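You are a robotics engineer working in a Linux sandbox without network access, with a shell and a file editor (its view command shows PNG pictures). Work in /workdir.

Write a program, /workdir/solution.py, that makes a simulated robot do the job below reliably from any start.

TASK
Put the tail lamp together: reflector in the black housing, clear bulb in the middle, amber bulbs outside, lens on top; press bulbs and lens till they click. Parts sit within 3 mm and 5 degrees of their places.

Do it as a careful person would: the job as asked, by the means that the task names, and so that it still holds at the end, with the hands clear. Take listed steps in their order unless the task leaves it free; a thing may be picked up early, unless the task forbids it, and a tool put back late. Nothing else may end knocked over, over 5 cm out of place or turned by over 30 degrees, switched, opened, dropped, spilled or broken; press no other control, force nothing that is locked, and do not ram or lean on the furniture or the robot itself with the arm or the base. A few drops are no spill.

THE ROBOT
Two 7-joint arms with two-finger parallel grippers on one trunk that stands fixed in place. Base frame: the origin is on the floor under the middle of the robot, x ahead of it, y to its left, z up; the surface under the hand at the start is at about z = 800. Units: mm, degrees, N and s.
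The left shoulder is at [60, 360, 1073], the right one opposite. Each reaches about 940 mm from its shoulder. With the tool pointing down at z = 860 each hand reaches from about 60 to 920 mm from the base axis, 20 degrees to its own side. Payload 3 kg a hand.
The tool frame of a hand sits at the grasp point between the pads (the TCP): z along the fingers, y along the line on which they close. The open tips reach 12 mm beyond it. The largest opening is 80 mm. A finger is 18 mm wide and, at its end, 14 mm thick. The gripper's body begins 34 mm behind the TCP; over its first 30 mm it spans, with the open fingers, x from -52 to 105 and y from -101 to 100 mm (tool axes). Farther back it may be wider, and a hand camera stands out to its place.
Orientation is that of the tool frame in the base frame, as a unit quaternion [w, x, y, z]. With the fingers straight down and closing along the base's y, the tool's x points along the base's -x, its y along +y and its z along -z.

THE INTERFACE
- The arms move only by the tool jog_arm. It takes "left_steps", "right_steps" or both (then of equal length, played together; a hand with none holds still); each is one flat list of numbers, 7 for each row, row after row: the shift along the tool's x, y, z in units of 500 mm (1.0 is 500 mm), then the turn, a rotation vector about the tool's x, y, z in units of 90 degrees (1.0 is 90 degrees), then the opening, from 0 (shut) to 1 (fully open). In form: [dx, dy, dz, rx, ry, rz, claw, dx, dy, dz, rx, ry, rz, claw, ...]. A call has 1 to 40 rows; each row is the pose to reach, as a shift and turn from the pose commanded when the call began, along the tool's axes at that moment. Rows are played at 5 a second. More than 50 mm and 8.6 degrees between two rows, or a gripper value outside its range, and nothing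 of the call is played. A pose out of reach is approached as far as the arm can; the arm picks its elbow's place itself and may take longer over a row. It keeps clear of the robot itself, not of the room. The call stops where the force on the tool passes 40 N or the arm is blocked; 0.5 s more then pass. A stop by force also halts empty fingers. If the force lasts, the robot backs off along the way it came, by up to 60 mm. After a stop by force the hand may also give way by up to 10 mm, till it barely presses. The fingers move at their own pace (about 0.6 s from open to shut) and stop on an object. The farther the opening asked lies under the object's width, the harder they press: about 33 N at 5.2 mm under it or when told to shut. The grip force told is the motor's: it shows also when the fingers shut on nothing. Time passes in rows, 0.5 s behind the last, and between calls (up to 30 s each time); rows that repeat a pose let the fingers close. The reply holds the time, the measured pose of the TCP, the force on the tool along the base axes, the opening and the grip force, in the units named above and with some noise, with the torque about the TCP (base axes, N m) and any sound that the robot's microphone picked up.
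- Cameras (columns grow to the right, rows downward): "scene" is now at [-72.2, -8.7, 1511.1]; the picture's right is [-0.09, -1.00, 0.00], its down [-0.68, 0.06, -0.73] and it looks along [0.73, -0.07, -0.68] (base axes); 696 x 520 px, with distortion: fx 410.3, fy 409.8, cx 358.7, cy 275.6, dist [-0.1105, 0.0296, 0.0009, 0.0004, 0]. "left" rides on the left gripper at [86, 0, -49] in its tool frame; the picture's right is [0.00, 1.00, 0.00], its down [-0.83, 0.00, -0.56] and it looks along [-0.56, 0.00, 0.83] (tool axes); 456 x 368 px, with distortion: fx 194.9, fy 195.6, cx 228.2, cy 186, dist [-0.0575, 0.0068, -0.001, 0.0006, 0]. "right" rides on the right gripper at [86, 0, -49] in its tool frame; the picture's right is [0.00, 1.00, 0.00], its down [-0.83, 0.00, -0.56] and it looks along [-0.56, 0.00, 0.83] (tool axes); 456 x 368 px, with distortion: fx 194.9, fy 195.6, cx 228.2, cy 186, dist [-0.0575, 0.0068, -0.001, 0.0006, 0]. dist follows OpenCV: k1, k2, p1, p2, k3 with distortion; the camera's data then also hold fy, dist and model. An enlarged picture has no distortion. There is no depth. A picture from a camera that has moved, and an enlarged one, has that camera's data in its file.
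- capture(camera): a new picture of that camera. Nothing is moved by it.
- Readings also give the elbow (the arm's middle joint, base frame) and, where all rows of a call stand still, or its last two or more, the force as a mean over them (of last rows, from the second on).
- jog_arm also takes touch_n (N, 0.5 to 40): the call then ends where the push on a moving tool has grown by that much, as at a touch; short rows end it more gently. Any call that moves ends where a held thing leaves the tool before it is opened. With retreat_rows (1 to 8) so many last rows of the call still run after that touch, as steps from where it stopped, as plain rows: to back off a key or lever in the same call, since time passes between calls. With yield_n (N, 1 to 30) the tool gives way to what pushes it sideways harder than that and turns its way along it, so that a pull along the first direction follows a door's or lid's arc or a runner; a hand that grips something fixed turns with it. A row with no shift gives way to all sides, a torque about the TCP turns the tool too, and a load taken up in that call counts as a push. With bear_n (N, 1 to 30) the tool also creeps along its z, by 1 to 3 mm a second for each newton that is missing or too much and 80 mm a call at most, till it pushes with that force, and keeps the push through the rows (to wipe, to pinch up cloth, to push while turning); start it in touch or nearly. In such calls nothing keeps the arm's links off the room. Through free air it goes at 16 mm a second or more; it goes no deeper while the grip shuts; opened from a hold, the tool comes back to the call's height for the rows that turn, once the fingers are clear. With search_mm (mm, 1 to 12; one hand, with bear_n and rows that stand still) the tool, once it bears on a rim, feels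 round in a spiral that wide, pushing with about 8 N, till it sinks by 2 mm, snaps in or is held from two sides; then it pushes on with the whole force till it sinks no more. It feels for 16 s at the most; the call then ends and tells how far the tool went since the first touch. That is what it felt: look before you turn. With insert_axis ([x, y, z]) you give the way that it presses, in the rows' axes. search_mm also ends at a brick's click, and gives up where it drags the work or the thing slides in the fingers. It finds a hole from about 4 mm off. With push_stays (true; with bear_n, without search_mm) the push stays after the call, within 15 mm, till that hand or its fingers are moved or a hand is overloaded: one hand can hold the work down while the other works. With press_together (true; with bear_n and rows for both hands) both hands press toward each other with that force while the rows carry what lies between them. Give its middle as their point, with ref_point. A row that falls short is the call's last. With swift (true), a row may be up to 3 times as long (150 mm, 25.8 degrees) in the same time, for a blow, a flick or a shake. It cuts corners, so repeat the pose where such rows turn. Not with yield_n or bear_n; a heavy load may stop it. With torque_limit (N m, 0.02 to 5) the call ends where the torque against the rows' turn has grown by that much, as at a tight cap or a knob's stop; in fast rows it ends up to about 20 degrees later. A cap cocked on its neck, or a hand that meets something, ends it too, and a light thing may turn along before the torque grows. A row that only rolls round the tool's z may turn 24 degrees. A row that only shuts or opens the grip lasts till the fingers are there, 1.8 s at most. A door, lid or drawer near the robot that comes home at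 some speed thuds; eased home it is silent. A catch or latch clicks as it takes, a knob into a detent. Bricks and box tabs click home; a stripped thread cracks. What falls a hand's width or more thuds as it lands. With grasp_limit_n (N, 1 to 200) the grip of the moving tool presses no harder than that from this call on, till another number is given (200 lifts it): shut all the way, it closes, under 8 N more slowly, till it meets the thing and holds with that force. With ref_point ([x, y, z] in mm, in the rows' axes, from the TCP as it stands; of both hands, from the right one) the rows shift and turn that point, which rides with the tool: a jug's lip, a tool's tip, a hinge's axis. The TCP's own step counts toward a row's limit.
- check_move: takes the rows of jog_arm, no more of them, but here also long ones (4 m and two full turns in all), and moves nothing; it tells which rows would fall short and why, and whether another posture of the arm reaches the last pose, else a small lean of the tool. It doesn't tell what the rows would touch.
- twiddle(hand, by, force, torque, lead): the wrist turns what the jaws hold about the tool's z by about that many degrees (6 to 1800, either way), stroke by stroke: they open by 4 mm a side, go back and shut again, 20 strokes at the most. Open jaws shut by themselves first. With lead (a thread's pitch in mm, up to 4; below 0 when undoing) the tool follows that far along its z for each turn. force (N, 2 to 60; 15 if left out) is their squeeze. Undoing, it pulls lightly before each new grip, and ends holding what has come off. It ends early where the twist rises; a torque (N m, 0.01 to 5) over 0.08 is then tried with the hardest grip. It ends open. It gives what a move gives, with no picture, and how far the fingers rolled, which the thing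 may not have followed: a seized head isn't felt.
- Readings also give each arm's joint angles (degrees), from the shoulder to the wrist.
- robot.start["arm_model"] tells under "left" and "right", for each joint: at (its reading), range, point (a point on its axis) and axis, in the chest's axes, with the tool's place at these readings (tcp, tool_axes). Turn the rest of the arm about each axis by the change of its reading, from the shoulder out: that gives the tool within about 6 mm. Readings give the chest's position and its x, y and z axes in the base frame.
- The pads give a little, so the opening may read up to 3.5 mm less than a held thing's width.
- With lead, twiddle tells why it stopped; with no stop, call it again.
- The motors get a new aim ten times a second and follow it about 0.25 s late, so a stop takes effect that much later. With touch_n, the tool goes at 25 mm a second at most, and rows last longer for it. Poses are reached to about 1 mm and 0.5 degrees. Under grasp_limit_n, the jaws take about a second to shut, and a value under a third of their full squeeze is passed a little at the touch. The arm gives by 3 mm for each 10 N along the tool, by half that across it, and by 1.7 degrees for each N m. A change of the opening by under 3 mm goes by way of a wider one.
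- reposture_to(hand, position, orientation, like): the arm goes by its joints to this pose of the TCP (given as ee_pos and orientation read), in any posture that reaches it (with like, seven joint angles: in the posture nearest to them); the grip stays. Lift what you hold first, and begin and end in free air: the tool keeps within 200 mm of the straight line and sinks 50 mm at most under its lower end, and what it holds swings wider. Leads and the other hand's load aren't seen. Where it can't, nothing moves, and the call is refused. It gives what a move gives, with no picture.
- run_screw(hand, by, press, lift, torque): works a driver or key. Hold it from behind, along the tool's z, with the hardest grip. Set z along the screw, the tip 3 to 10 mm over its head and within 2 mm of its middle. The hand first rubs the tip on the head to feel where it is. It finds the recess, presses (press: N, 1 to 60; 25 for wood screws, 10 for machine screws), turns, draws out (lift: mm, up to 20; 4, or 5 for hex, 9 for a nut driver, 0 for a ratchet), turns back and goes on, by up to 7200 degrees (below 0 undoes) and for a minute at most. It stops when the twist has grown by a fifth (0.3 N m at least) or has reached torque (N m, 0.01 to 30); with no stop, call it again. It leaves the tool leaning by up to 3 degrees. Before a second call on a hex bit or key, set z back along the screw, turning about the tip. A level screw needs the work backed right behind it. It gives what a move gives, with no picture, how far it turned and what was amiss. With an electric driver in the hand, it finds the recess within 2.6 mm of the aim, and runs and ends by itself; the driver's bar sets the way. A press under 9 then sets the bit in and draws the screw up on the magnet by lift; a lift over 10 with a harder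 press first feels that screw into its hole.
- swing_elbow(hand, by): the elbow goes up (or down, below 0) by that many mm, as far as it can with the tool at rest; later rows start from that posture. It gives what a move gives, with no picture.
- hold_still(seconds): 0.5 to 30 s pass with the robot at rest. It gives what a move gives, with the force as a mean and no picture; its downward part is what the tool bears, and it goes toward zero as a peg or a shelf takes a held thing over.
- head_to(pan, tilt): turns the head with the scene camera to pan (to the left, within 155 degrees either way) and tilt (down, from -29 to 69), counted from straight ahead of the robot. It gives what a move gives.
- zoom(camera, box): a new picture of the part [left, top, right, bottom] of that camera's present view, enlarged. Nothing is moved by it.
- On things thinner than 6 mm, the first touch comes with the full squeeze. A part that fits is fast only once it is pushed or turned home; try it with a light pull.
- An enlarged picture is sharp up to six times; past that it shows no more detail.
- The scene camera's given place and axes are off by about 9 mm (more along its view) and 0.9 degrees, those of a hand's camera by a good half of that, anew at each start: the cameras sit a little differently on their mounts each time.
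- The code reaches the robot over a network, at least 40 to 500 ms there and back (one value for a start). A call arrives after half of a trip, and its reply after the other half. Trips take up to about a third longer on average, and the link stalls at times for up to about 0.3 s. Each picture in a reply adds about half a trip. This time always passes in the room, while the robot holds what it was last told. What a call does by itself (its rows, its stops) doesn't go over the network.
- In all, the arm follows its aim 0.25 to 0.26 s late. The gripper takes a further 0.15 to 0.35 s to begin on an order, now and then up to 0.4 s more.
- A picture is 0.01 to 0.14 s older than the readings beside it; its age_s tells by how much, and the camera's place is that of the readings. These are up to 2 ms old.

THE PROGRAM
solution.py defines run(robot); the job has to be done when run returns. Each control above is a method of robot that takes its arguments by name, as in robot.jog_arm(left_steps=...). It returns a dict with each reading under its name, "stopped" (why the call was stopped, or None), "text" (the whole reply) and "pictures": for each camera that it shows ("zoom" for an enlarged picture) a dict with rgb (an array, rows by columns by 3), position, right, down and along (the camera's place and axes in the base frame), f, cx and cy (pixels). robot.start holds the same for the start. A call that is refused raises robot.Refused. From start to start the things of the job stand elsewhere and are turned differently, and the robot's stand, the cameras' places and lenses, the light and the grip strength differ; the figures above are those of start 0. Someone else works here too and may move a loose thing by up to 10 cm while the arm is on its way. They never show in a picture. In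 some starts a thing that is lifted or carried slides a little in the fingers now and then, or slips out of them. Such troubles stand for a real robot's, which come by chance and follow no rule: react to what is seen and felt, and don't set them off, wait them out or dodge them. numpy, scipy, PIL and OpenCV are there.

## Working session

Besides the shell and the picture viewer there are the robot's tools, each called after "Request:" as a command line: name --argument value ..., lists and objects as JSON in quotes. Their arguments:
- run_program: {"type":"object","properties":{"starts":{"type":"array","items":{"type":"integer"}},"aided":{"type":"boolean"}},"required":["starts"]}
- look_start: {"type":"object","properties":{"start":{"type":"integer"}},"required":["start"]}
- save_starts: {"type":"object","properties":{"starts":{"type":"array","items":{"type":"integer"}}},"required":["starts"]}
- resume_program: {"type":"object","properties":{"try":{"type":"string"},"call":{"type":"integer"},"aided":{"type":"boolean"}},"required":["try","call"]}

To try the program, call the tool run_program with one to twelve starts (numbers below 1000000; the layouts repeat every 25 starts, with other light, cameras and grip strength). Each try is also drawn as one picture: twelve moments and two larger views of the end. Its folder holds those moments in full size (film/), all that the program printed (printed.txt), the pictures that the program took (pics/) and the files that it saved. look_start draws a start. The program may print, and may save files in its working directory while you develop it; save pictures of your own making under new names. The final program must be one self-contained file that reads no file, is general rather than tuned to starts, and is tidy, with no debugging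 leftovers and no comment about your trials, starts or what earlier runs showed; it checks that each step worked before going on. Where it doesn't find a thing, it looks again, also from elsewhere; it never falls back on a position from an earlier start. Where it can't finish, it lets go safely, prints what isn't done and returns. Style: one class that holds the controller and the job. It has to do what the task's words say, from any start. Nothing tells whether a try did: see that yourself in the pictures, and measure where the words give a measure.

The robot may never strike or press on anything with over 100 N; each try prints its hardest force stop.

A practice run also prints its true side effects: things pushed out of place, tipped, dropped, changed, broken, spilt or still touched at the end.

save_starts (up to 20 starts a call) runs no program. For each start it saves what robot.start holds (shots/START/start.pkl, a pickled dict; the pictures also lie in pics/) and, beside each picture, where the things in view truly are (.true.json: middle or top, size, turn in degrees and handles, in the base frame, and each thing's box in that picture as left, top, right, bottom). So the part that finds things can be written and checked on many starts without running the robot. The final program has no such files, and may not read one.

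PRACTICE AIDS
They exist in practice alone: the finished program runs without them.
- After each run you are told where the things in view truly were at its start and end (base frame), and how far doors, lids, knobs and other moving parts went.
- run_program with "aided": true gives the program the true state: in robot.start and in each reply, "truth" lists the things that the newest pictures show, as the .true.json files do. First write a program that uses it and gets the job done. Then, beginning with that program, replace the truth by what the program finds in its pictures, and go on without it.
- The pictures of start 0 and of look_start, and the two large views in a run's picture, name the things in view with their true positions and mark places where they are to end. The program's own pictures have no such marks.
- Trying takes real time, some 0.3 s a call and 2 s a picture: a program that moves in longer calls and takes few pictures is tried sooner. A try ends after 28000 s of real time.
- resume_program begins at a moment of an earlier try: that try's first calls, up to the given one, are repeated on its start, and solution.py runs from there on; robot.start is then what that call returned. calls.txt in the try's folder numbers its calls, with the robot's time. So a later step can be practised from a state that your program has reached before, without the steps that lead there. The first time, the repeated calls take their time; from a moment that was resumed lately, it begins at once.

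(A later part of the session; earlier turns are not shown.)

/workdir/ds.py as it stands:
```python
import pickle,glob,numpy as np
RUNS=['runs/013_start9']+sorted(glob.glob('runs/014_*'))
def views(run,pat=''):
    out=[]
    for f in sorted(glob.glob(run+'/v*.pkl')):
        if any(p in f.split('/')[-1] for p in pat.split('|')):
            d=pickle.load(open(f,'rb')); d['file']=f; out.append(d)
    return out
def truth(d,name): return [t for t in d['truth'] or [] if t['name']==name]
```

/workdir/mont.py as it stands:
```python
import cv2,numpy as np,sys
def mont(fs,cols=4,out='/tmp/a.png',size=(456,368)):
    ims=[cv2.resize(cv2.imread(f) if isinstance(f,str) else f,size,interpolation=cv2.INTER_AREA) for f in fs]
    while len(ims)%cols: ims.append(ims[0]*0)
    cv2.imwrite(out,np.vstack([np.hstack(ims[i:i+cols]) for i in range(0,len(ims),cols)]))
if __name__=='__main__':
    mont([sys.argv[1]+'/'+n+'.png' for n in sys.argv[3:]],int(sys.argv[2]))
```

```bash
cd /workdir && grep -A50 "^> lower_in" runs/016_start102/log.txt | head -52 | cut -c1-200; echo; grep -A40 "^> lower_in" runs/016_start105/log.txt | tail -41 | cut -c1-200
```

```text
> lower_in (0)
    60.4 r  [604.2, 30.6, 891.0] F [0.8, -0.7, -0.2] M [0.03, 0.0, 0.0] op 48.3 19.0 q47 99.0 -68.9   
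> sight_lamp (0)
    61.3 r  [605.2, 30.1, 899.7] F [-1.3, -0.1, 0.0] M [0.01, -0.01, 0.01] op 48.3 18.8 q47 98.7 -69.0   
    63.7 r  [626.4, -158.0, 932.7] F [-0.5, 0.3, 0.1] M [0.0, 0.0, 0.0] op 48.3 18.4 q47 115.2 -72.2   
    pic 17 lower_in_sight_lamp
      match housing (135, 135, 0) (0.72 [ 750.15 -152.74  800.32] yaw92.9) tilt0.0 [0.41, 0.41]
      match housing (6, 6, 0) (0.72 [ 750.21 -152.75  800.32] yaw92.9) tilt0.0 []
> slid ()
    pic 18 lower_in_slid
      match reflector (1, 2, 0) (0.60 [ 626.27 -157.92  906.12] yaw93.1) tilt0.2 []
      match reflector (12, 2, 10) (0.61 [ 626.09 -157.79  905.89] yaw93.3) tilt0.2 []
< slid False
    68.2 r  [751.9, -152.3, 890.2] F [-0.2, -0.8, -0.7] M [-0.01, -0.02, 0.01] op 48.3 19.1 q47 83.2 -74.9   
    70.2 r {'touch_n': 4} [749.0, -152.2, 860.6] F [0.8, -0.8, -0.3] M [-0.02, -0.03, -0.03] op 48.3 19.2 q47 84.3 -75.5   
> slid ()
    pic 19 lower_in_slid
      match reflector (1, 2, 0) (0.63 [ 748.59 -152.86  834.02] yaw93.1) tilt0.2 []
      match reflector (12, 2, 10) (0.66 [ 748.45 -152.62  833.67] yaw93.2) tilt0.3 []
< slid False
    71.8 r {'touch_n': 4} [750.0, -151.7, 853.6] F [-0.3, -0.4, -0.3] M [-0.01, 0.0, 0.0] op 48.3 19.5 q47 83.9 -75.7   
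    72.8 r {'touch_n': 4} [750.9, -153.0, 853.4] F [0.0, 0.6, 0.4] M [0.02, 0.0, 0.0] op 48.3 18.7 q47 83.8 -75.8   
    73.8 r {'touch_n': 4} [750.8, -151.5, 853.4] F [0.6, 1.6, -0.3] M [0.0, 0.02, -0.03] op 48.3 18.7 q47 83.4 -75.4   
    74.8 r {'touch_n': 4} [752.1, -152.6, 853.2] F [-0.2, 0.2, -0.5] M [0.0, 0.02, -0.01] op 48.3 18.5 q47 83.2 -75.4   
    75.8 r {'touch_n': 4} [750.7, -152.5, 853.5] F [0.8, -0.7, -0.4] M [0.0, 0.02, 0.01] op 48.3 19.1 q47 83.7 -75.3   
    77.4 r {'touch_n': 4} [750.0, -153.2, 850.3] F [-0.3, -1.0, -1.1] M [-0.03, 0.0, 0.0] op 48.3 18.7 q47 83.9 -75.3 stopped in row 5 (right hand): the force  
    78.8 r  [748.8, -152.0, 889.8] F [0.4, 0.2, -0.6] M [0.03, 0.03, -0.01] op 48.3 18.8 q47 84.2 -75.2   
> sight_lamp (0)
    79.8 r  [749.6, -152.2, 899.7] F [1.1, 0.1, -0.2] M [-0.02, 0.0, 0.02] op 48.3 19.1 q47 83.8 -75.2   
    81.8 r  [625.6, -155.8, 931.8] F [0.5, -0.8, -0.3] M [-0.01, 0.02, -0.02] op 48.1 18.0 q47 115.2 -72.6   
    pic 20 lower_in_sight_lamp
      match housing (135, 135, 0) (0.72 [ 749.28 -153.51  800.32] yaw92.7) tilt0.0 [0.41, 0.2]
      match housing (6, 6, 0) (0.72 [ 749.24 -153.58  800.32] yaw92.7) tilt0.0 []
> slid ()
    pic 21 lower_in_slid
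      match reflector (1, 2, 0) (0.18 [ 623.06 -156.75  905.21] yaw93.3) tilt0.3 []
      match reflector (12, 2, 10) (0.59 [ 625.16 -155.86  899.59] yaw93.2) tilt0.4 []
< slid True
   held [ 0.18  0.31 32.21] yaw93.2
    86.7 r  [749.7, -152.0, 897.0] F [-0.8, -0.5, -0.1] M [0.01, -0.03, -0.03] op 48.1 17.7 q47 83.7 -75.2   
    88.7 r {'touch_n': 4} [749.8, -152.6, 866.7] F [0.2, 0.2, -0.3] M [-0.01, 0.0, 0.0] op 48.1 18.3 q47 84.1 -75.1   
> slid ()
    pic 22 lower_in_slid
      match reflector (1, 2, 0) (0.64 [ 749.34 -152.98  834.49] yaw93.2) tilt0.2 []
      match reflector (12, 2, 10) (0.64 [ 749.29 -153.02  834.49] yaw93.1) tilt0.1 []
< slid False
    90.3 r {'touch_n': 4} [750.0, -151.9, 858.9] F [-0.5, -0.2, -0.3] M [0.0, 0.01, -0.01] op 48.1 17.8 q47 83.9 -75.0   
    91.3 r {'touch_n': 4} [749.8, -152.9, 859.7] F [-0.1, -0.2, -0.5] M [0.01, -0.02, -0.04] op 48.1 18.3 q47 84.0 -74.6   
    94.1 r {'touch_n': 4} [750.6, -152.9, 844.0] F [-0.8, 0.4, -0.5] M [-0.01, -0.01, 0.01] op 48.1 17.9 q47 83.7 -74.6   
< lower_in True
    95.1 r  [750.6, -152.8, 844.1] F [0.2, 0.0, 0.5] M [0.0, 0.0, 0.02] op 63.2 0.0 q47 83.7 -74.6   
--

    292.7 r {'touch_n': 4} [740.9, -159.1, 867.1] F [0.7, -0.7, -0.1] M [-0.01, 0.0, 0.02] op 0.0 23.6 q47 98.5 -133.9   
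    295.1 r {'touch_n': 3} [740.2, -158.5, 861.5] F [-0.6, -0.3, 0.0] M [-0.02, -0.01, 0.01] op 0.0 23.4 q47 98.5 -133.5 stopped in row 7 (right hand): the force snap 
--
> lower_in (0)
    318.4 r  [658.9, -408.4, 891.0] F [0.1, -0.3, -0.8] M [0.0, 0.01, 0.01] op 57.8 20.3 q47 116.2 -83.7   
> sight_lamp (0)
    319.8 r  [659.2, -408.6, 899.7] F [0.1, 0.2, -0.8] M [0.0, 0.01, -0.02] op 57.8 20.3 q47 116.0 -83.6   
    322.6 r  [621.5, -217.4, 930.4] F [-0.6, 0.2, -0.5] M [0.01, -0.01, -0.02] op 57.8 20.1 q47 120.1 -77.6   
    pic 55 lower_in_sight_lamp
      match reflector (135, 135, 0) (0.63 [ 748.71 -209.2   808.28] yaw93.0) tilt0.0 [0.13, 0.12]
      match reflector (6, 6, 0) (0.63 [ 748.67 -209.25  808.28] yaw93.0) tilt0.0 []
> slid ()
    pic 56 lower_in_slid
      match lens (1, 2, 0) (0.43 [ 622.04 -217.29  904.38] yaw92.7) tilt0.1 []
      match lens (12, 2, 10) (0.43 [ 621.96 -217.13  904.23] yaw93.0) tilt0.1 []
< slid False
    327.7 r  [745.7, -209.6, 890.9] F [-0.6, 0.2, -0.1] M [0.01, -0.03, 0.01] op 57.7 20.7 q47 89.6 -78.9   
    329.6 r {'touch_n': 4} [746.7, -207.9, 869.8] F [0.2, -0.7, -0.7] M [0.01, 0.01, -0.01] op 57.7 19.8 q47 89.3 -78.7   
> slid ()
    pic 57 lower_in_slid
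      match lens (1, 2, 0) (0.22 [ 746.45 -208.41  843.78] yaw92.7) tilt0.1 []
      match lens (12, 2, 10) (0.42 [ 747.09 -207.8   842.31] yaw92.9) tilt0.2 []
< slid True
   held [-0.04 -0.43 27.49] yaw92.9
    332.1 r {'touch_n': 4} [747.2, -209.3, 863.4] F [0.4, -0.7, -1.1] M [0.0, 0.0, -0.01] op 57.7 20.3 q47 89.2 -78.7   
    333.4 r {'touch_n': 4} [747.9, -208.2, 864.8] F [-0.1, 0.4, -1.3] M [-0.08, -0.03, 0.05] op 57.7 19.7 q47 89.0 -78.3   
    334.7 r {'touch_n': 4} [749.2, -209.2, 864.5] F [-0.6, 0.1, 0.0] M [0.08, -0.01, 0.02] op 57.7 19.8 q47 88.7 -78.4   
    336.2 r {'touch_n': 4} [748.6, -209.6, 865.1] F [0.5, 0.4, -1.3] M [-0.06, 0.03, 0.02] op 57.7 20.2 q47 89.2 -79.2   
    337.6 r {'touch_n': 4} [748.5, -209.7, 864.7] F [-1.5, -0.9, -1.0] M [0.0, -0.01, 0.04] op 57.7 20.1 q47 88.9 -78.5   
    340.8 r {'touch_n': 4} [748.5, -210.0, 853.5] F [0.4, 0.7, -0.2] M [0.03, -0.01, 0.02] op 57.7 20.2 q47 88.9 -78.5 stopped in row 10 (right hand): the forc  
< lower_in True
> press ()
    342.4 r  [748.7, -210.3, 852.4] F [-0.4, -2.8, 2.8] M [0.14, 0.03, 0.0] op 57.7 19.7 q47 88.9 -78.6  snap 
    343.9 r  [748.6, -210.4, 851.1] F [0.0, 0.7, 0.2] M [-0.03, 0.0, 0.01] op 71.6 0.0 q47 88.9 -78.6   
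> sits_in_lamp (lens 24)
    345.9 r  [748.8, -209.4, 911.7] F [-0.2, 0.1, 0.3] M [-0.01, -0.01, 0.0] op 71.6 0.0 q47 88.3 -78.6   
    pic 58 fit:lens_sits_in_lamp:lens
      match lens (8, 8, 8) (0.62 [ 752.33 -210.41  824.96] yaw93.6) tilt0.2 []
< sits_in_lamp True
    348.4 r  [748.4, -210.1, 930.2] F [0.1, -0.3, -0.1] M [0.01, 0.03, -0.01] op 71.6 0.0 q47 87.9 -78.7   
    352.2 r  [380.5, -399.6, 1086.6] F [-0.7, 0.6, -0.5] M [-0.02, -0.01, -0.04] op 71.6 0.0 q47 154.5 -5.4   
```

```bash
cd /workdir && cat src/lamp.py
```

```text
"""Puts the tail lamp together: reflector, three bulbs and lens go into the black housing.

Parts are found by matching outlines of their edges to the pictures. A part's pose is (p, R): the
middle of its foot, and its axes with x along its length and z up. Units are mm, degrees and N.
"""
import itertools

import cv2
import numpy as np
from scipy.optimize import least_squares
from scipy.spatial.transform import Rotation

HANDS = ("left", "right")
SIDE = {"left": 1, "right": -1}
UP = np.array([0.0, 0.0, 1.0])
TABLE = 800.0
REACH = 698.0      # longest usable stretch between shoulder and wrist
CARRY = 64.0       # height of a carried part's foot above the table
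CLEAR = 900.0      # height at which the empty hand passes over everything
FLOOR = 8.0        # height of the housing's floor, on which the reflector sits

# width: between the jaws; grip: their force; rest: height of the foot where the part is picked;
# entry: height of the foot as it meets the lamp; seat: height down to which the hand guides it.
BULB = dict(width=20, grip=15, rest=10, entry=17, seat=12.3)
PARTS = {
    "reflector": dict(width=49, grip=20, rest=0, entry=24, seat=11.5),
    "lens": dict(width=58, grip=20, rest=0, entry=34, seat=24),
    "clear": BULB,
    "amber": BULB,
}
BULBS = ("clear", "amber")
SURE = dict(housing=0.45, reflector=0.42, lens=0.28, clear=0.47, amber=0.2, slot=0.35)
NUDGES = ((0, 0), (0, 0), (0, 1), (0, -1), (1, 0), (-1, 0), (1, 1), (-1, -1), (1, -1), (-1, 1))

# How the inside of an edge differs from its outside, as weights on log(red, green, blue).
BRIGHT = np.array([1.0, 1.0, 1.0]) / 3
GREY = np.array([-1.0, 0.0, 1.0])
RED = np.array([0.6, -0.6, 0.0])
AMBER = np.array([1.5, -1.1, 0.35])


def spin(degrees):
    return Rotation.from_euler("z", degrees, degrees=True).as_matrix()


def heading(R):
    return np.degrees(np.arctan2(-R[0, 1], R[1, 1]))


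def wrap(angle, period=180):
    return (angle + period / 2) % period - period / 2


def unit(v):
    return v / np.linalg.norm(v)


def apart(a, b):
    return np.linalg.norm(a[:2] - b[:2])


def circle(count):
    angles = np.arange(count) * 2 * np.pi / count
    return np.c_[np.cos(angles), np.sin(angles), np.zeros(count)]


def tool_axes(yaw, pitch):
    """Fingers down, turned by yaw; a positive pitch leans them away from the camera's side."""
    return Rotation.from_euler("yz", [180 - pitch, yaw], degrees=True).as_matrix()


class TailLampJob:
    def __init__(self, robot):
        self.robot = robot
        self.now = robot.start
        self.sounds = []
        self.aim = {}
        self.claw = {}
        self.shoulder = {}
        self.camera = {}
        for hand in HANDS:
            self.resync(hand, 0)
            self.claw[hand] = min(1.0, self.now[hand + "_opening"] / 80)
            self.shoulder[hand] = np.add(self.now["chest position"], self.now["arm_model"][hand]["point"][0])
            p, R = self.pose(hand)
            view = self.as_view(self.now["pictures"][hand], np.zeros(6))
            self.camera[hand] = dict(view, eye=R.T @ (view["eye"] - p), axes=R.T @ view["axes"])
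        self.mount = {}
        self.table = dict(left=TABLE, right=TABLE, scene=TABLE)
        self.skew = np.zeros(3)
        self.shapes = self.make_shapes()
        self.hand = "right"
        self.pan = None
        self.held = None
        self.snags = 0
        self.known = {}
        self.fitted = []

    # ---- Moving

    def pose(self, hand):
        w, x, y, z = self.now[hand + "_orientation"]
        return np.array(self.now[hand + "_ee_pos"], float), Rotation.from_quat([x, y, z, w]).as_matrix()

    @staticmethod
    def angles(R, near):
        """Yaw (the turn nearest to `near`) and pitch of tool axes."""
        yaw = near + wrap(heading(R) - near, 360)
        return yaw, np.degrees(np.arctan2(R[:, 2] @ spin(yaw)[:, 0], -R[2, 2]))

    def resync(self, hand, near):
        p, R = self.pose(hand)
        yaw, pitch = self.angles(R, near)
        self.aim[hand] = dict(p=p, R=R, yaw=yaw, pitch=pitch)

    def jog(self, rows, **options):
        self.now = self.robot.jog_arm(**{self.hand + "_steps": [float(v) for row in rows for v in row]}, **options)
        self.sounds += [sound for sound in ("pop", "snap") if sound in str(self.now.get("heard"))]
        return not self.now["stopped"] and not any("out of reach" in key for key in self.now)

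    def move(self, p, yaw=None, pitch=None, step=40.0, **options):
        """Straight move of the working hand; tells whether it got there."""
        aim = self.aim[self.hand]
        start = np.r_[aim["p"], aim["yaw"], aim["pitch"]]
        goal = np.r_[p, aim["yaw"] if yaw is None else yaw, aim["pitch"] if pitch is None else pitch]
        way = goal - start
        count = int(np.ceil(max(1, np.linalg.norm(way[:3]) / step, np.linalg.norm(way[3:]) / 7.5)))
        for leg in np.array_split(np.linspace(start, goal, count + 1)[1:], (count + 21) // 22):
            aim = self.aim[self.hand]
            rows = [[*(aim["R"].T @ (q[:3] - aim["p"]) / 500),
                     *(Rotation.from_matrix(aim["R"].T @ tool_axes(*q[3:])).as_rotvec(degrees=True) / 90),
                     self.claw[self.hand]] for q in leg]
            end = leg[-1]
            if not self.jog(rows + rows[-1:], **options):
                self.resync(self.hand, (aim["yaw"] + end[3]) / 2)
                return False
            self.aim[self.hand] = dict(p=end[:3], R=tool_axes(*end[3:]), yaw=end[3], pitch=end[4])
        return True

    def shift(self, way, **options):
        return self.move(self.aim[self.hand]["p"] + way, **options)

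    def settle(self, p, yaw=None, pitch=None, **options):
        """Moves, then works off the error that the play in the joints leaves."""
        if not self.move(p, yaw, pitch, **options):
            return False
        for _ in range(4):
            aim = self.aim[self.hand]
            at, R = self.pose(self.hand)
            turn = Rotation.from_matrix(R @ aim["R"].T).as_rotvec()
            if apart(at, p) < 0.45 and abs(at[2] - p[2]) < 0.8 and abs(turn[2]) < np.radians(0.25):
                break
            aim["p"] = p + 0.6 * (at - p)
            aim["R"] = Rotation.from_rotvec(0.6 * turn).as_matrix() @ aim["R"]
            if not self.move(p, **options):
                return False
        return True

    def jaws(self, width, **options):
        self.claw[self.hand] = min(1.0, width / 80)
        self.jog([[0] * 6 + [self.claw[self.hand]]], **options)

    def rise(self, height=CLEAR):
        below = height - self.aim[self.hand]["p"][2]
        return below < 1 or self.shift(below * UP, step=15)

    def travel(self, p, yaw, pitch, step=40.0):
        """Goes to a pose in free air, or as near to it as the arm reaches."""
        p = np.array(p, float)
        inward = unit((self.shoulder[self.hand] - p) * [1, 1, 0])
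        for _ in range(60):
            if self.stretch(self.hand, p, yaw, pitch) < REACH + 4:
                break
            p += 5 * inward
        return self.rise(min(CLEAR, p[2])) and self.move(p, yaw, pitch, step)

    def park(self):
        self.rise(CLEAR + 30)
        self.travel([380, 400 * SIDE[self.hand], 1090], 0, 0)

    def use(self, hand):
        if hand != self.hand:
            self.park()
            self.hand = hand
        if hand not in self.mount:
            self.calibrate()

    def bearing(self, hand, p):
        way = p - self.shoulder[hand]
        return np.degrees(np.arctan2(way[1], way[0]))

    def stretch(self, hand, p, yaw, pitch):
        """Distance that the upper arm and forearm must span for this pose."""
        along = spin(yaw) @ [np.sin(np.radians(pitch)), 0, -np.cos(np.radians(pitch))]
        span = self.shoulder[hand] - (p - 207 * along)
        return np.hypot(np.linalg.norm(np.cross(span, along)) - 88, span @ along)

    # ---- Outlines of the parts

    @staticmethod
    def edges(points, normals, colour, breadth):
        """Rows of point, outward normal, colour step and the widest gap at which the step shows."""
        rows = np.empty((len(points), 10))
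        rows[:, :3], rows[:, 3:6], rows[:, 6:9], rows[:, 9] = points, normals, colour, breadth
        return rows

    def make_shapes(self):
        def line(a, b, normal, colour, breadth, count):
            return self.edges(np.linspace(a, b, count), normal, colour, breadth)

        def frame(x, hx, hy, z, colour, breadth, corner, counts):
            lx, ly = hx - corner, hy - corner
            return np.vstack(
                [line((x - lx, s * hy, z), (x + lx, s * hy, z), (0, s, 0), colour, breadth, counts[0]) for s in (1, -1)]
                + [line((x + s * hx, -ly, z), (x + s * hx, ly, z), (s, 0, 0), colour, breadth, counts[1]) for s in (1, -1)])

        def wire(a, b, across, colour, count):
            across = np.array(across)
            return np.vstack([line(a + s * across, b + s * across, s * unit(across), colour, 1, count) for s in (1, -1)])

        def stem(wedge, filament):
            return np.vstack([frame(0, 8.05, 2.5, 9.1, wedge, 1, 0.8, (10, 3)),
                              wire((-3.5, 0, 25.8), (3.5, 0, 25.8), (0, 0.5, 0), filament, 6)]
                             + [wire((s * 3.27, 0, 13.1), (s * 3.9, 0, 23.8), (0.35, 0, 0), filament, 5) for s in (1, -1)])

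        cells = (-50, 0, 50)
        pale = GREY + 0.5 * BRIGHT
        arc = np.linspace(0, np.pi / 2, 10)
        profile = np.r_[np.c_[10 * np.sin(arc), 14.6 - 7.2 * np.cos(arc)], np.c_[10 * np.sin(arc), 32.5 + 8.6 * np.cos(arc)]]
        return dict(
            housing=np.vstack([frame(0, 80, 29.1, 23.7, GREY - 0.3 * BRIGHT, 9, 7, (14, 6)),
                               frame(0, 75.8, 24.9, 23.7, -BRIGHT, 2.5, 4, (14, 6))]
                              + [self.edges(12.15 * circle(16) + (x, 0, 17.1), circle(16), BRIGHT, 9) for x in cells]
                              + [frame(x, 8, 2.55, 17.1, -BRIGHT, 2.5, 1.5, (4, 2)) for x in cells]),
            slot=frame(0, 8, 2.55, 17.1, -BRIGHT, 2.5, 1.2, (8, 4)),
            reflector=np.vstack([frame(0, 75.55, 24.55, 26, GREY + 0.3 * BRIGHT, 9, 4, (20, 10))]
                                + [frame(x, 23.2, 22.35, 26, -BRIGHT, 2.5, 6, (5, 6)) for x in cells]),
            lens=np.vstack([frame(0, 27.4, 28.4, 31, RED, 9, 3, (10, 14))]
                           + [line((s * 32, t * 28.9, 31), (s * 72, t * 28.9, 31), (0, t, 0), pale, 9, 7)
                              for s in (1, -1) for t in (1, -1)]
                           + [line((s * 79.8, -21, 31), (s * 79.8, 21, 31), (s, 0, 0), pale, 9, 7) for s in (1, -1)]),
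            clear=stem(GREY + 2 * BRIGHT, -2 * BRIGHT),
            amber=stem((-4, 2, 0), (-3, 0, 0)),
            glass=np.vstack([radius * circle(48) + z * UP for radius, z in profile]))

    def outline(self, kind, eye):
        """The edges of a part that show from `eye`, all in the part's own axes."""
        rows = self.shapes[kind]
        if kind == "lens":
            rows = rows.copy()
            wall_shows = ((eye - rows[:, :3]) * rows[:, 3:6]).sum(1) > 0
            on_wall = (rows[:, 3] == 0) | (abs(rows[:, 0]) > 70)
            rows[wall_shows & on_wall, 2] = 0
        elif kind in BULBS:
            glass = self.shapes["glass"]
            sight = unit(25 * UP - eye)
            across = unit(np.cross(sight, [0.6, 0.8, 0.01]))
            normals = circle(40)[:, :2] @ [across, np.cross(sight, across)]
            rays = (glass - eye) / ((glass - eye) @ sight)[:, None]
            contour = glass[np.argmax(rays @ normals.T, 0)]
            rows = np.vstack([rows, self.edges(contour, normals, GREY + BRIGHT if kind == "clear" else AMBER, 9)])
        return rows

    # ---- Pictures and matching

    @staticmethod
    def as_view(picture, mount):
        """A picture with its camera's place corrected by `mount` (shift and turn in camera axes)."""
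        axes = Rotation.from_matrix(np.column_stack([picture["right"], picture["down"], picture["along"]])).as_matrix()
        return dict(rgb=picture["rgb"], f=picture["f"], centre=np.array([picture["cx"], picture["cy"]]), logs={},
                    eye=picture["position"] + axes @ mount[:3], picture=picture,
                    axes=axes @ Rotation.from_rotvec(mount[3:], degrees=True).as_matrix())

    @staticmethod
    def project(view, points):
        q = (points - view["eye"]) @ view["axes"]
        return view["f"] * q[..., :2] / np.maximum(q[..., 2:], 1) + view["centre"]

    @staticmethod
    def log_colours(view, blur):
        if blur not in view["logs"]:
            view["logs"][blur] = np.log(cv2.GaussianBlur(view["rgb"].astype(np.float32), (0, 0), blur) + 15)
        return view["logs"][blur]

    def picture(self, point, radius, camera=None):
        """An enlarged picture of the surroundings of a point, by default from the working hand."""
        camera = camera or self.hand
        whole = self.camera[camera]
        if camera in HANDS:
            p, R = self.pose(camera)
            whole = dict(whole, eye=p + R @ whole["eye"], axes=R @ whole["axes"])
        size = np.array(whole["rgb"].shape[1::-1])
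        depth = max(20, (point - whole["eye"]) @ whole["axes"][:, 2])
        half = size * np.clip(whole["f"] * radius / depth / size[1], 0.1, 0.5)
        middle = np.clip(self.project(whole, point), half, size - half)
        reply = self.robot.zoom(camera=camera, box=[int(v) for v in np.r_[middle - half, middle + half]])
        return dict(self.as_view(reply["pictures"]["zoom"], self.mount.get(camera, np.zeros(6))), camera=camera)

    def agreement(self, view, kind, p, R, shifts, gap):
        """For each shift of the pose: how well the colours step across the edges, from -1 to 1."""
        pixel = np.linalg.norm(view["eye"] - p) / view["f"]
        gap = max(gap, 0.8 * pixel)
        rows = self.outline(kind, (view["eye"] - p) @ R)
        rows = rows[rows[:, 9] >= min(gap, rows[:, 9].max())]
        colours = self.log_colours(view, round(max(0.6, 0.5 * gap / pixel) * 3) / 3)
        moved = (shifts @ view["axes"]).astype(np.float32)[:, None]
        sides = []
        for offset in (-gap, gap):
            points = (rows[:, :3] + offset * rows[:, 3:6]) @ R.T + p
            q = ((points - view["eye"]) @ view["axes"]).astype(np.float32) + moved
            pixels = q[..., :2] * (np.float32(view["f"]) / np.maximum(q[..., 2:], 1)) + view["centre"].astype(np.float32)
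            sides.append(cv2.remap(colours, pixels, None, cv2.INTER_LINEAR, borderValue=(np.nan,) * 3))
        step = np.nan_to_num(np.einsum("nmc,mc->nm", sides[0] - sides[1], rows[:, 6:9].astype(np.float32)))
        return (step / (abs(step) + 0.15)).mean(1)

    def match(self, view, kind, p, R, reach, turn=(0, 0, 0), gap=2.0, tries=1, axes=np.eye(3), lift=UP):
        """The best poses within `reach` along and `turn` about the axes, as (score, p, R), best first.

        A grid of mesh `gap` gives the seeds, which then climb. The third shift runs along `lift`.
< truncated lines 321-473 >
..., 5, 280), (10, 5, 180), (120, -20, 170), (120, -20, 280), (185, -30, 280), (185, -30, 170)):
                p, R = self.known["lamp"]
                self.look_from(p + 20 * UP, turn, pitch, distance)
                view = self.picture(p + 20 * UP, 110 if views else 150)
                seen = self.recognise(view, "lamp", p, R, 120)
                if seen:
                    views = [v for v in views if apart(v[1], seen[0]) < 25] + [(view["picture"], *seen)]
                    self.known["lamp"] = seen
            x, misfit = self.solve_mount(kind, TABLE + rest, views) if len(views) >= 5 else (None, np.inf)
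            if misfit < 0.7:
                if not self.mount and apart(x[6:9], surveyed) < 55:
                    self.skew = (x[6:9] - surveyed) * [1, 1, 0]
                    self.known = {thing: (p + self.skew, R) for thing, (p, R) in self.known.items()}
                self.mount[self.hand], self.table[self.hand] = x[:6], x[8] - rest
                self.known["lamp"] = x[6:9], spin(x[9])
                return
            if not views:
                self.search("lamp")
        raise RuntimeError(f"the {self.hand} hand's camera could not be calibrated")

    def solve_mount(self, kind, height, views):
        """The mount correction and lamp pose (x, y, z, yaw) on which all views agree, and their misfit in mm."""
        x = np.r_[np.zeros(6), np.mean([p for _, p, _ in views], 0), heading(views[0][2])]
        for first in (True, False, False):
            sightings = []
            for picture, p, R in views:
                view = self.as_view(picture, x[:6])
                if not first:
                    _, p, R = self.match(view, kind, x[6:9], spin(x[9]), (4, 4, 0), (0, 0, 1), gap=1.5)[0]
                _, p, R = self.match(view, kind, p, R, (3, 3, 18 if first else 3), (0, 0, 1), gap=1.5, lift=unit(view["eye"] - p))[0]
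                points = self.shapes[kind][:, :3]
                R = spin(x[9] + wrap(heading(R) - x[9]))
                weight = np.linalg.norm(view["eye"] - p) / view["f"] / np.sqrt(len(points))
                sightings.append((picture, self.project(view, points @ R.T + p), weight))

            def errors(x):
                placed = points @ spin(x[9]).T + x[6:9]
                seen = [(self.project(self.as_view(picture, x[:6]), placed) - pixels).ravel() * weight for picture, pixels, weight in sightings]
                return np.concatenate(seen + [0.15 * np.r_[x[:6], x[8] - height] / [4, 4, 8, 0.4, 0.4, 0.4, 1]])

            fit = least_squares(errors, x)
            x = fit.x
        return x, np.sqrt(2 * fit.cost / len(views))

    # ---- Picking

    @staticmethod
    def grasp_point(kind, p, yaw, pitch):
        """Where the TCP takes a part: so high that the fingertips stay above the lamp when it is seated."""
        if kind in BULBS:
            return p + (23 + 9 * abs(np.sin(np.radians(pitch)))) * UP - 12 * tool_axes(yaw, pitch)[:, 2]
        return p + 26 * UP

    def strain(self, hand, p, yaw, pitch, tops):
        """How far a pose lies beyond the arm's reach or the wrist's turn, or dips the gripper's body onto `tops`."""
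        stretch = max(self.stretch(hand, p + z * UP, yaw, pitch) for z in (0, 50))
        turn = SIDE[hand] * (yaw - self.bearing(hand, p))
        q = (tops - p) @ tool_axes(yaw, pitch)
        under = (q[:, 0] > -60) & (q[:, 0] < 113) & (abs(q[:, 1]) < 108)
        dip = np.max(-30 - q[under, 2], initial=0)
        return max(0, stretch - 680) + 5 * max(0, stretch - REACH) + 5 * max(0, -195 - turn, turn - 105) + 3 * dip

    def plan(self, kind, offset):
        """Hand, yaw and pitch of the grip that suits both the part's place and its seat."""
        (source, S), (target, T) = self.known[kind], self.socket(offset)
        target = target + PARTS[kind]["seat"] * UP
        tops = [self.socket(o)[0] + 49 * UP for k, o in self.fitted if k in BULBS]
        if "amber" in self.known:
            p, row = self.known["clear" if kind == "clear" else "amber"]
            tops += [p + 44 * n * row[:, 0] + 41 * UP for n in range(-2, 3)]
        tops = np.reshape(tops, (-1, 3))
        options = []
        for hand in HANDS:
            if kind in BULBS:
                facing = wrap(heading(S) + 90) - 180 * SIDE[hand]
                grips = [(facing + off, pitch, 0.2 * abs(off)) for off in range(-40, 41, 5) for pitch in range(-35, -10, 5)]
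            else:
                grips = [(wrap(heading(S)) + half, pitch, 0) for half in (-180, 0, 180) for pitch in (0, 10, -10, -20, -30)]
            for yaw, pitch, cost in grips:
                cost += abs(pitch) + 8 * (hand != self.hand)
                cost += 2 * self.strain(hand, self.grasp_point(kind, source, yaw, pitch), yaw, pitch, tops)
                for half in (0,) if kind in BULBS else (-180, 0, 180):
                    end = yaw + wrap(heading(T) - heading(S)) + half
                    strain = self.strain(hand, self.grasp_point(kind, target, end, pitch), end, pitch, tops)
                    options.append((cost + 2 * strain + 0.05 * abs(end - yaw) + 0.03 * abs(end + 90 * SIDE[hand]), hand, yaw, pitch, end))
        return min(options)[1:]

    def approach(self, kind, yaw, pitch, along):
        """Lowers the open jaws round a part, looking on the way; False if it is not where it was."""
        for height, play in ((70, 12), (30, 3), (0, 3)):
            p, R = self.known[kind]
            tcp = self.grasp_point(kind, p + along * R[:, 0], yaw, pitch) + height * UP
            if height == 70:
                self.travel(np.r_[tcp[:2], max(CLEAR, tcp[2])], yaw, pitch)
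            elif not (self.move(tcp, yaw, step=20) if height else self.settle(tcp, yaw, step=10, touch_n=4)):
                self.snags += 1
                return False
            if not self.measure(kind, *((65, 115) if kind not in BULBS else (50, 75) if height else (10, 35))):
                self.rise()
                self.search(kind)
                return False
            turned = wrap(heading(self.known[kind][1]) - heading(R))
            if apart(p, self.known[kind][0]) > play or (kind not in BULBS and abs(turned) > play):
                return False
            yaw += 0 if kind in BULBS else turned
        return True

    def pick(self, kind, offset):
        """Takes a part and notes how it sits in the hand."""
        part = PARTS[kind]
        self.snags = 0
            self.search(kind)
        for _ in range(12):
            hand, yaw, pitch, end = self.plan(kind, offset)
            self.use(hand)
            room, along = (10, 0) if kind in BULBS else ((16, 0), (7, 0), (7, 18), (7, -18))[self.snags % 4]
            self.jaws(part["width"] + room)
            if self.approach(kind, yaw, pitch, along):
                self.jaws(0, grasp_limit_n=part["grip"])
                if abs(self.now[hand + "_opening"] - part["width"]) < 4 and self.measure(kind, 10, 35 if kind in BULBS else 115):
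                    (p, R), (tcp, axes) = self.known[kind], self.pose(hand)
                    self.held = dict(kind=kind, p=axes.T @ (p - tcp), R=axes.T @ R, end=end, home=dict(self.aim[hand]))
                    return
                self.jaws(part["width"] + room)
            self.rise()
        raise RuntimeError(f"the {kind} part could not be picked")

    # ---- Carrying and fitting

    def held_pose(self):
        tcp, axes = self.pose(self.hand)
        return tcp + axes @ self.held["p"], axes @ self.held["R"]

    def holding(self):
        return self.now[self.hand + "_opening"] > PARTS[self.held["kind"]]["width"] - 5

    def slid(self):
        """Looks at the held part and notes how it sits in the fingers now; tells whether it has slid."""
        kind = self.held["kind"]
        p, R = self.held_pose()
        tcp, tool = self.pose(self.hand)
        axes = spin(heading(tool))
        view = self.picture(p + 20 * UP, 32 if kind in BULBS else 110)
        stayed = self.match(view, kind, p, R, (1, 2, 0), gap=0.6, axes=axes)[0]
        if kind in BULBS:
            _, q, Q = self.match(view, kind, p, R, (8, 2, 10), gap=1.5, axes=axes)[0]
            moved = self.match(view, kind, q, Q, (3, 1, 3), (0, 11, 40), gap=0.8, axes=axes)[0]
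        else:
            moved = self.match(view, kind, p, R, (12, 2, 10), (0, 8, 2), axes=axes)[0]
        slid = moved[0] > stayed[0] + 0.06
        _, q, Q = moved if slid else stayed
        self.held.update(p=tool.T @ (q - tcp), R=tool.T @ Q)
        return slid

    def grip_for(self, offset, height, nudge=(0, 0)):
        """TCP, yaw and pitch that put the held part's foot at a height above its seat."""
        p, R = self.socket(offset)
        poses = [self.angles(spin(half) @ R @ self.held["R"].T, self.held["end"]) for half in (0, 180)]
        yaw, pitch = min(poses, key=lambda pose: abs(pose[0] - self.held["end"]))
        return p + R @ np.r_[nudge, height] - tool_axes(yaw, pitch) @ self.held["p"], yaw, pitch

    def sight_lamp(self, offset):
        """Measures the lamp past the held part until two looks agree."""
        bulb = self.held["kind"] in BULBS
        for attempt in range(8):
            before = self.known["lamp"][0]
            tcp, yaw, pitch = self.grip_for(offset, CARRY)
            ahead, aside = spin(yaw)[:, 0], spin(yaw)[:, 1]
            aside = aside * np.sign(aside @ (self.shoulder[self.hand] - tcp))
            if attempt in (3, 6):
                self.travel(tcp + 150 * UP + 120 * aside, yaw, pitch, step=25)
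            else:
                self.travel(tcp + (15 * ahead if bulb else 125 * aside + 40 * UP), yaw, pitch, step=25)
            if not self.holding():
                return
            if not self.measure("lamp", 135, 115 if attempt < 3 else 200):
                if attempt == 6:
                    self.search("lamp")
            elif apart(before, self.known["lamp"][0]) < 6 and attempt not in (3, 6):
                return
        raise RuntimeError("the lamp was not found")

    def centre_on_slot(self, offset):
        """Corrects the lamp's place by the slot itself, as the reflector has some play in the housing."""
        p, R = self.socket(offset)
        score, q, _ = self.match(self.picture(p + 17 * UP, 35), "slot", p, R, (2.5, 2.5, 0), gap=1)[0]
        if score > SURE["slot"]:
            self.known["lamp"] = self.known["lamp"][0] + q - p, R

    def lower_in(self, offset):
        """Carries the held part to the lamp and lowers it into its seat; False if it was lost on the way."""
        kind = self.held["kind"]
        part = PARTS[kind]
        for nudge in NUDGES:
            self.rise(self.table[self.hand] + CARRY + self.pose(self.hand)[0][2] - self.held_pose()[0][2])
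            if self.holding():
                self.sight_lamp(offset)
            if not self.holding():
                return False
            if kind in BULBS:
                self.centre_on_slot(offset)
            self.slid()
            if not (self.move(*self.grip_for(offset, CARRY), step=25)
                    and self.move(*self.grip_for(offset, part["entry"] + 10), step=10, touch_n=4)):
                continue
            self.slid()
            if not self.settle(*self.grip_for(offset, part["entry"] + 2.5, nudge), step=5, touch_n=4):
                continue
            self.shift((part["seat"] - part["entry"] - 2.5) * UP, step=1.5, touch_n=4)
            if self.holding() and self.held_pose()[0][2] < self.table[self.hand] + part["seat"] + 2.5:
                return True
        raise RuntimeError(f"the {kind} part does not go into its seat")

    def let_go(self):
        self.jaws(PARTS[self.held["kind"]]["width"] + 14)
        self.held = None

    def clicked(self):
        return self.sounds[-1:] == ["snap"]

    def press(self):
        """Pushes down in small steps until the click."""
        for _ in range(8):
            if self.clicked() or self.now[self.hand + "_wrist_force"][2] > 22:
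                break
            self.shift(-1.5 * UP, step=0.75)

    def press_bulb(self, offset):
        """Presses a bulb home with the shut fingertips."""
        for _ in range(3):
            self.shift(30 * UP, step=15)
            if self.clicked():
                return
            self.measure("lamp", 10)
            self.jaws(0)
            touch = self.socket(offset)[0] + 40 * UP - 22 * self.aim[self.hand]["R"][:, 2]
            self.settle(touch + 6 * UP, step=10, touch_n=4)
            if not self.shift(-10 * UP, step=1.5, touch_n=3):
                self.press()

    def sits_in_lamp(self, kind, height):
        """Whether the reflector or the lens is seen level at its height over the housing."""
        p, R = self.socket(0)
        self.shift(60 * UP, step=15)
        view = self.picture(p + 30 * UP, 110)
        score, q, Q = self.match(view, kind, p + height * UP, R, (8, 8, 8), (0, 6, 4), axes=R)[0]
        return score > SURE[kind] and abs(q[2] - p[2] - height) < 3 and Q[2, 2] > np.cos(np.radians(3))

    def fit(self, kind, offset):
        """Brings one part into the lamp and checks that it sits there."""
        for _ in range(4):
            self.pick(kind, offset)
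            self.sounds = []
            if not self.lower_in(offset):
                self.let_go()
                self.rise()
                self.search(kind)
                continue
            if kind == "lens":
                self.press()
            self.let_go()
            if kind in BULBS:
                self.press_bulb(offset)
                done = self.clicked()
            else:
                done = self.sits_in_lamp(kind, FLOOR if kind == "reflector" else 24) and (kind == "reflector" or self.clicked())
            self.rise()
            if done:
                self.fitted.append((kind, offset))
                return
            self.search(kind)
        raise RuntimeError(f"the {kind} part does not stay in the lamp")

    def put_back(self):
        """Sets a part that is still held down where it was taken."""
        home = self.held["home"]
        if self.holding():
            self.travel(home["p"] + CARRY * UP, home["yaw"], home["pitch"], step=25)
            self.move(home["p"], step=5, touch_n=4)
        self.let_go()

    def run(self):
        steps = (("reflector", 0), ("clear", 0), ("amber", -50), ("amber", 50), ("lens", 0))
        try:
            for self.hand in HANDS:
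                self.park()
            for thing in ("lamp", "reflector", "amber", "clear", "lens"):
                self.search(thing)
            self.use("right")
            for kind, offset in steps:
                self.fit(kind, offset)
        except (RuntimeError, self.robot.Refused) as trouble:
            print(f"Stopped: {trouble}. Not fitted:", ", ".join(kind for kind, _ in steps[len(self.fitted):]))
            if self.held:
                self.put_back()
        else:
            print("The tail lamp is together.")
        self.park()


def run(robot):
    TailLampJob(robot).run()
```

```bash
cd /workdir && cat src/dev.py && cat build.sh && cat off.py && ls runs | tail -20
```

```text
import pickle, time, traceback
LOG = open('log.txt', 'w')
np.set_printoptions(suppress=True, precision=2, linewidth=200)
def log(*a): print(*a, file=LOG, flush=True)
def short(v):
    if isinstance(v, np.ndarray): return f'yaw{heading(v):.1f}' if v.shape == (3, 3) else str(v.round(2))
    if isinstance(v, (tuple, list)): return '(' + ' '.join(short(x) for x in v[:10]) + ')'
    if isinstance(v, dict): return 'view'
    if isinstance(v, (float, np.floating)): return f'{v:.2f}'
    return str(v)

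class Dev(TailLampJob):
    n = 0; calls = 0; stack = []; events = []; truth = None
    def jog(self, rows, **opt):
        ok = super().jog(rows, **opt); L = self.now; h = self.hand; self.calls += 1
        log(f"    {L['time_s']:.1f} {h[0]}", opt or '', L[h+'_ee_pos'], 'F', L[h+'_wrist_force'], 'M', L[h+'_moment'], 'op', L[h+'_opening'], L[h+'_finger_force'], 'q47', L[h+'_joint angles'][3], L[h+'_joint angles'][6], (L['stopped'] or '')[:200 if L['stopped'] and 'as much as' not in L['stopped'] else 40], L.get('heard', ''), [v for k, v in L.items() if 'out of reach' in k] or '')
        if L['stopped'] and 'as much as' not in L['stopped']: self.events.append('STOP ' + L['stopped'][:80])
        if any('out of reach' in k for k in L): self.events.append('REACH')
        if L.get('heard') and L['heard'] != 'snap': self.events.append(L['heard'])
        return ok
    def picture(self, point, radius, camera=None):
        v = super().picture(point, radius, camera); self.n += 1; h = v['camera']
        tag = '_'.join(self.stack[-2:]).replace(' ', '')
        d = dict(view={k: x for k, x in v.items() if k not in ('rgb', 'logs')}, tag=tag, hand=h, tool=self.pose(self.hand), aim=self.aim.get(h), known=dict(self.known), held=self.held and dict(self.held), fitted=list(self.fitted), table=dict(self.table), mount=dict(self.mount), truth=self.robot.truth)
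        pickle.dump(d, open(f'w{self.n:03d}_{tag}.pkl', 'wb')); log('    pic', self.n, tag)
        return v
    def match(self, view, kind, *a, **k):
        f = super().match(view, kind, *a, **k)
        if self.stack[-1].split(':')[0] != 'solve_mount' and not (kind in BULBS and a[2] == (2, 2, 0) and f[0][0] < 0.3):
            log('      match', kind, a[2], short(f[0]), f'tilt{np.degrees(np.arccos(min(1, f[0][2][2, 2]))):.1f}', [round(x[0], 2) for x in f[1:] if apart(x[1], f[0][1]) > 8][:2])
        return f

def traced(name):
    f = getattr(TailLampJob, name)
    def g(self, *a, **k):
        self.stack.append(name + (':' + a[0] if a and isinstance(a[0], str) else ''))
        log('>', name, short([x for x in a if not isinstance(x, list)]))
        try: r = f(self, *a, **k)
        finally: self.stack.pop()
        if r is not None: log('<', name, short(r))
        if name == 'slid' and r:
            p, R = self.held_pose(); self.events.append('slid ' + self.held['kind']); log('   held', self.held['p'], short(R))
        if name == 'pick': log('   held', self.held['p'], short(self.held_pose()[1]), self.aim[self.hand]['yaw'])
        if name == 'search' and self.mount: self.events.append('search ' + a[0])
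        if name == 'sight_lamp':
            self.sights = getattr(self, 'sights', 0) + 1
            if self.sights > 1: self.events.append('retry ' + self.held['kind'])
        if name == 'pick': self.sights = 0
        return r
    setattr(Dev, name, g)
for name in 'fit pick plan approach lower_in sight_lamp slid centre_on_slot press_bulb press sits_in_lamp search survey calibrate solve_mount put_back'.split(): traced(name)

class Spy:
    truth = None
    def __init__(self, robot): self.r = robot; self.start = robot.start; self.Refused = robot.Refused; self.count = 0
    def __getattr__(self, name):
        f = getattr(self.r, name)
        def g(**k):
            rep = f(**k); self.count += 1
            if name == 'zoom': self.truth = rep.pop('truth', None)
            return rep
        return g

def run(robot):
    job = Dev(Spy(robot)); t = time.process_time()
    try: job.run()
    except Exception: log(traceback.format_exc()); print(traceback.format_exc()[-600:])
    print(job.events, f"t={job.now['time_s']:.0f} cpu={time.process_time() - t:.0f} pics={job.n}")
#!/bin/sh
cd /workdir; cat src/lamp.py src/dev.py > solution.py; python -m py_compile solution.py
import sys; sys.path.insert(0,'src')
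from lamp import *
import lamp,pickle,glob,time
from ds import views,truth,RUNS
from mont import mont
np.set_printoptions(suppress=True,linewidth=200,precision=2)
class R0: start=pickle.load(open('/workdir/shots/0/start.pkl','rb'))
J=TailLampJob(R0)
G=pickle.load(open('gold2.pkl','rb')); Z=pickle.load(open('goldz.pkl','rb'))
NAME=dict(housing='tail lamp housing',reflector='lamp reflector',lens='tail lamp lens',clear='clear bulb',amber='amber bulb')
def V(v):
    k=(v['file'].rsplit('/',1)[0],v['hand']); J.table[v['hand']]=Z.get(k,800.)
    return dict(J.as_view(v['view'],G.get(k,np.zeros(6))),camera=v['hand'])
def T(v,kind,near=None):
    L=[t for t in v['truth'] or [] if t['name']==NAME[kind]]
    if not L: return None
    near=v['tool'][0] if near is None and v['tool'] else near
    t=L[0] if near is None else min(L,key=lambda t:np.linalg.norm(np.array(t['centre'])-near))
    return np.array([*t['centre'][:2],t['foot_top_z'][0]]),spin(t['yaw'])
def W(run,pat=''):
    out=[]
    for f in sorted(glob.glob(f'runs/{run}/w*.pkl')):
        if any(p in f.split('/')[-1] for p in pat.split('|')):
            d=pickle.load(open(f,'rb')); d['file']=f; d['view'].update(rgb=d['view']['picture']['rgb'],logs={}); out.append(d)
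    return out
def draw(view,kind,p,R,im=None,col=(0,255,0)):
    im=view['rgb'][...,::-1].copy() if im is None else im; m=J.outline(kind,(view['eye']-p)@R)
    for u in J.project(view,m[:,:3]@R.T+p): cv2.circle(im,tuple(int(a*8) for a in np.clip(u,-1e4,1e4)),6,col,-1,cv2.LINE_AA,3)
    return im
def label(im,txt): im=np.ascontiguousarray(im); cv2.putText(im,txt,(3,14),0,.45,(0,255,255),1); return im
def show(run,pat='',cols=5,size=(365,298),out='/tmp/a.png'):
    mont([label(cv2.resize(d['view']['rgb'][...,::-1].copy(),size,interpolation=cv2.INTER_AREA),d['file'].split('/')[-1][1:-4]) for d in W(run,pat)],cols,size=size,out=out)
if __name__=='__main__': show(*sys.argv[1:3])
011_start0
012_start0
013_start9
014_start100
014_start101
014_start102
014_start103
014_start104
014_start105
014_start106
014_start107
014_start108
014_start110
014_start111
014_start112
015_start0
016_start0
016_start102
016_start105
016_start108
```

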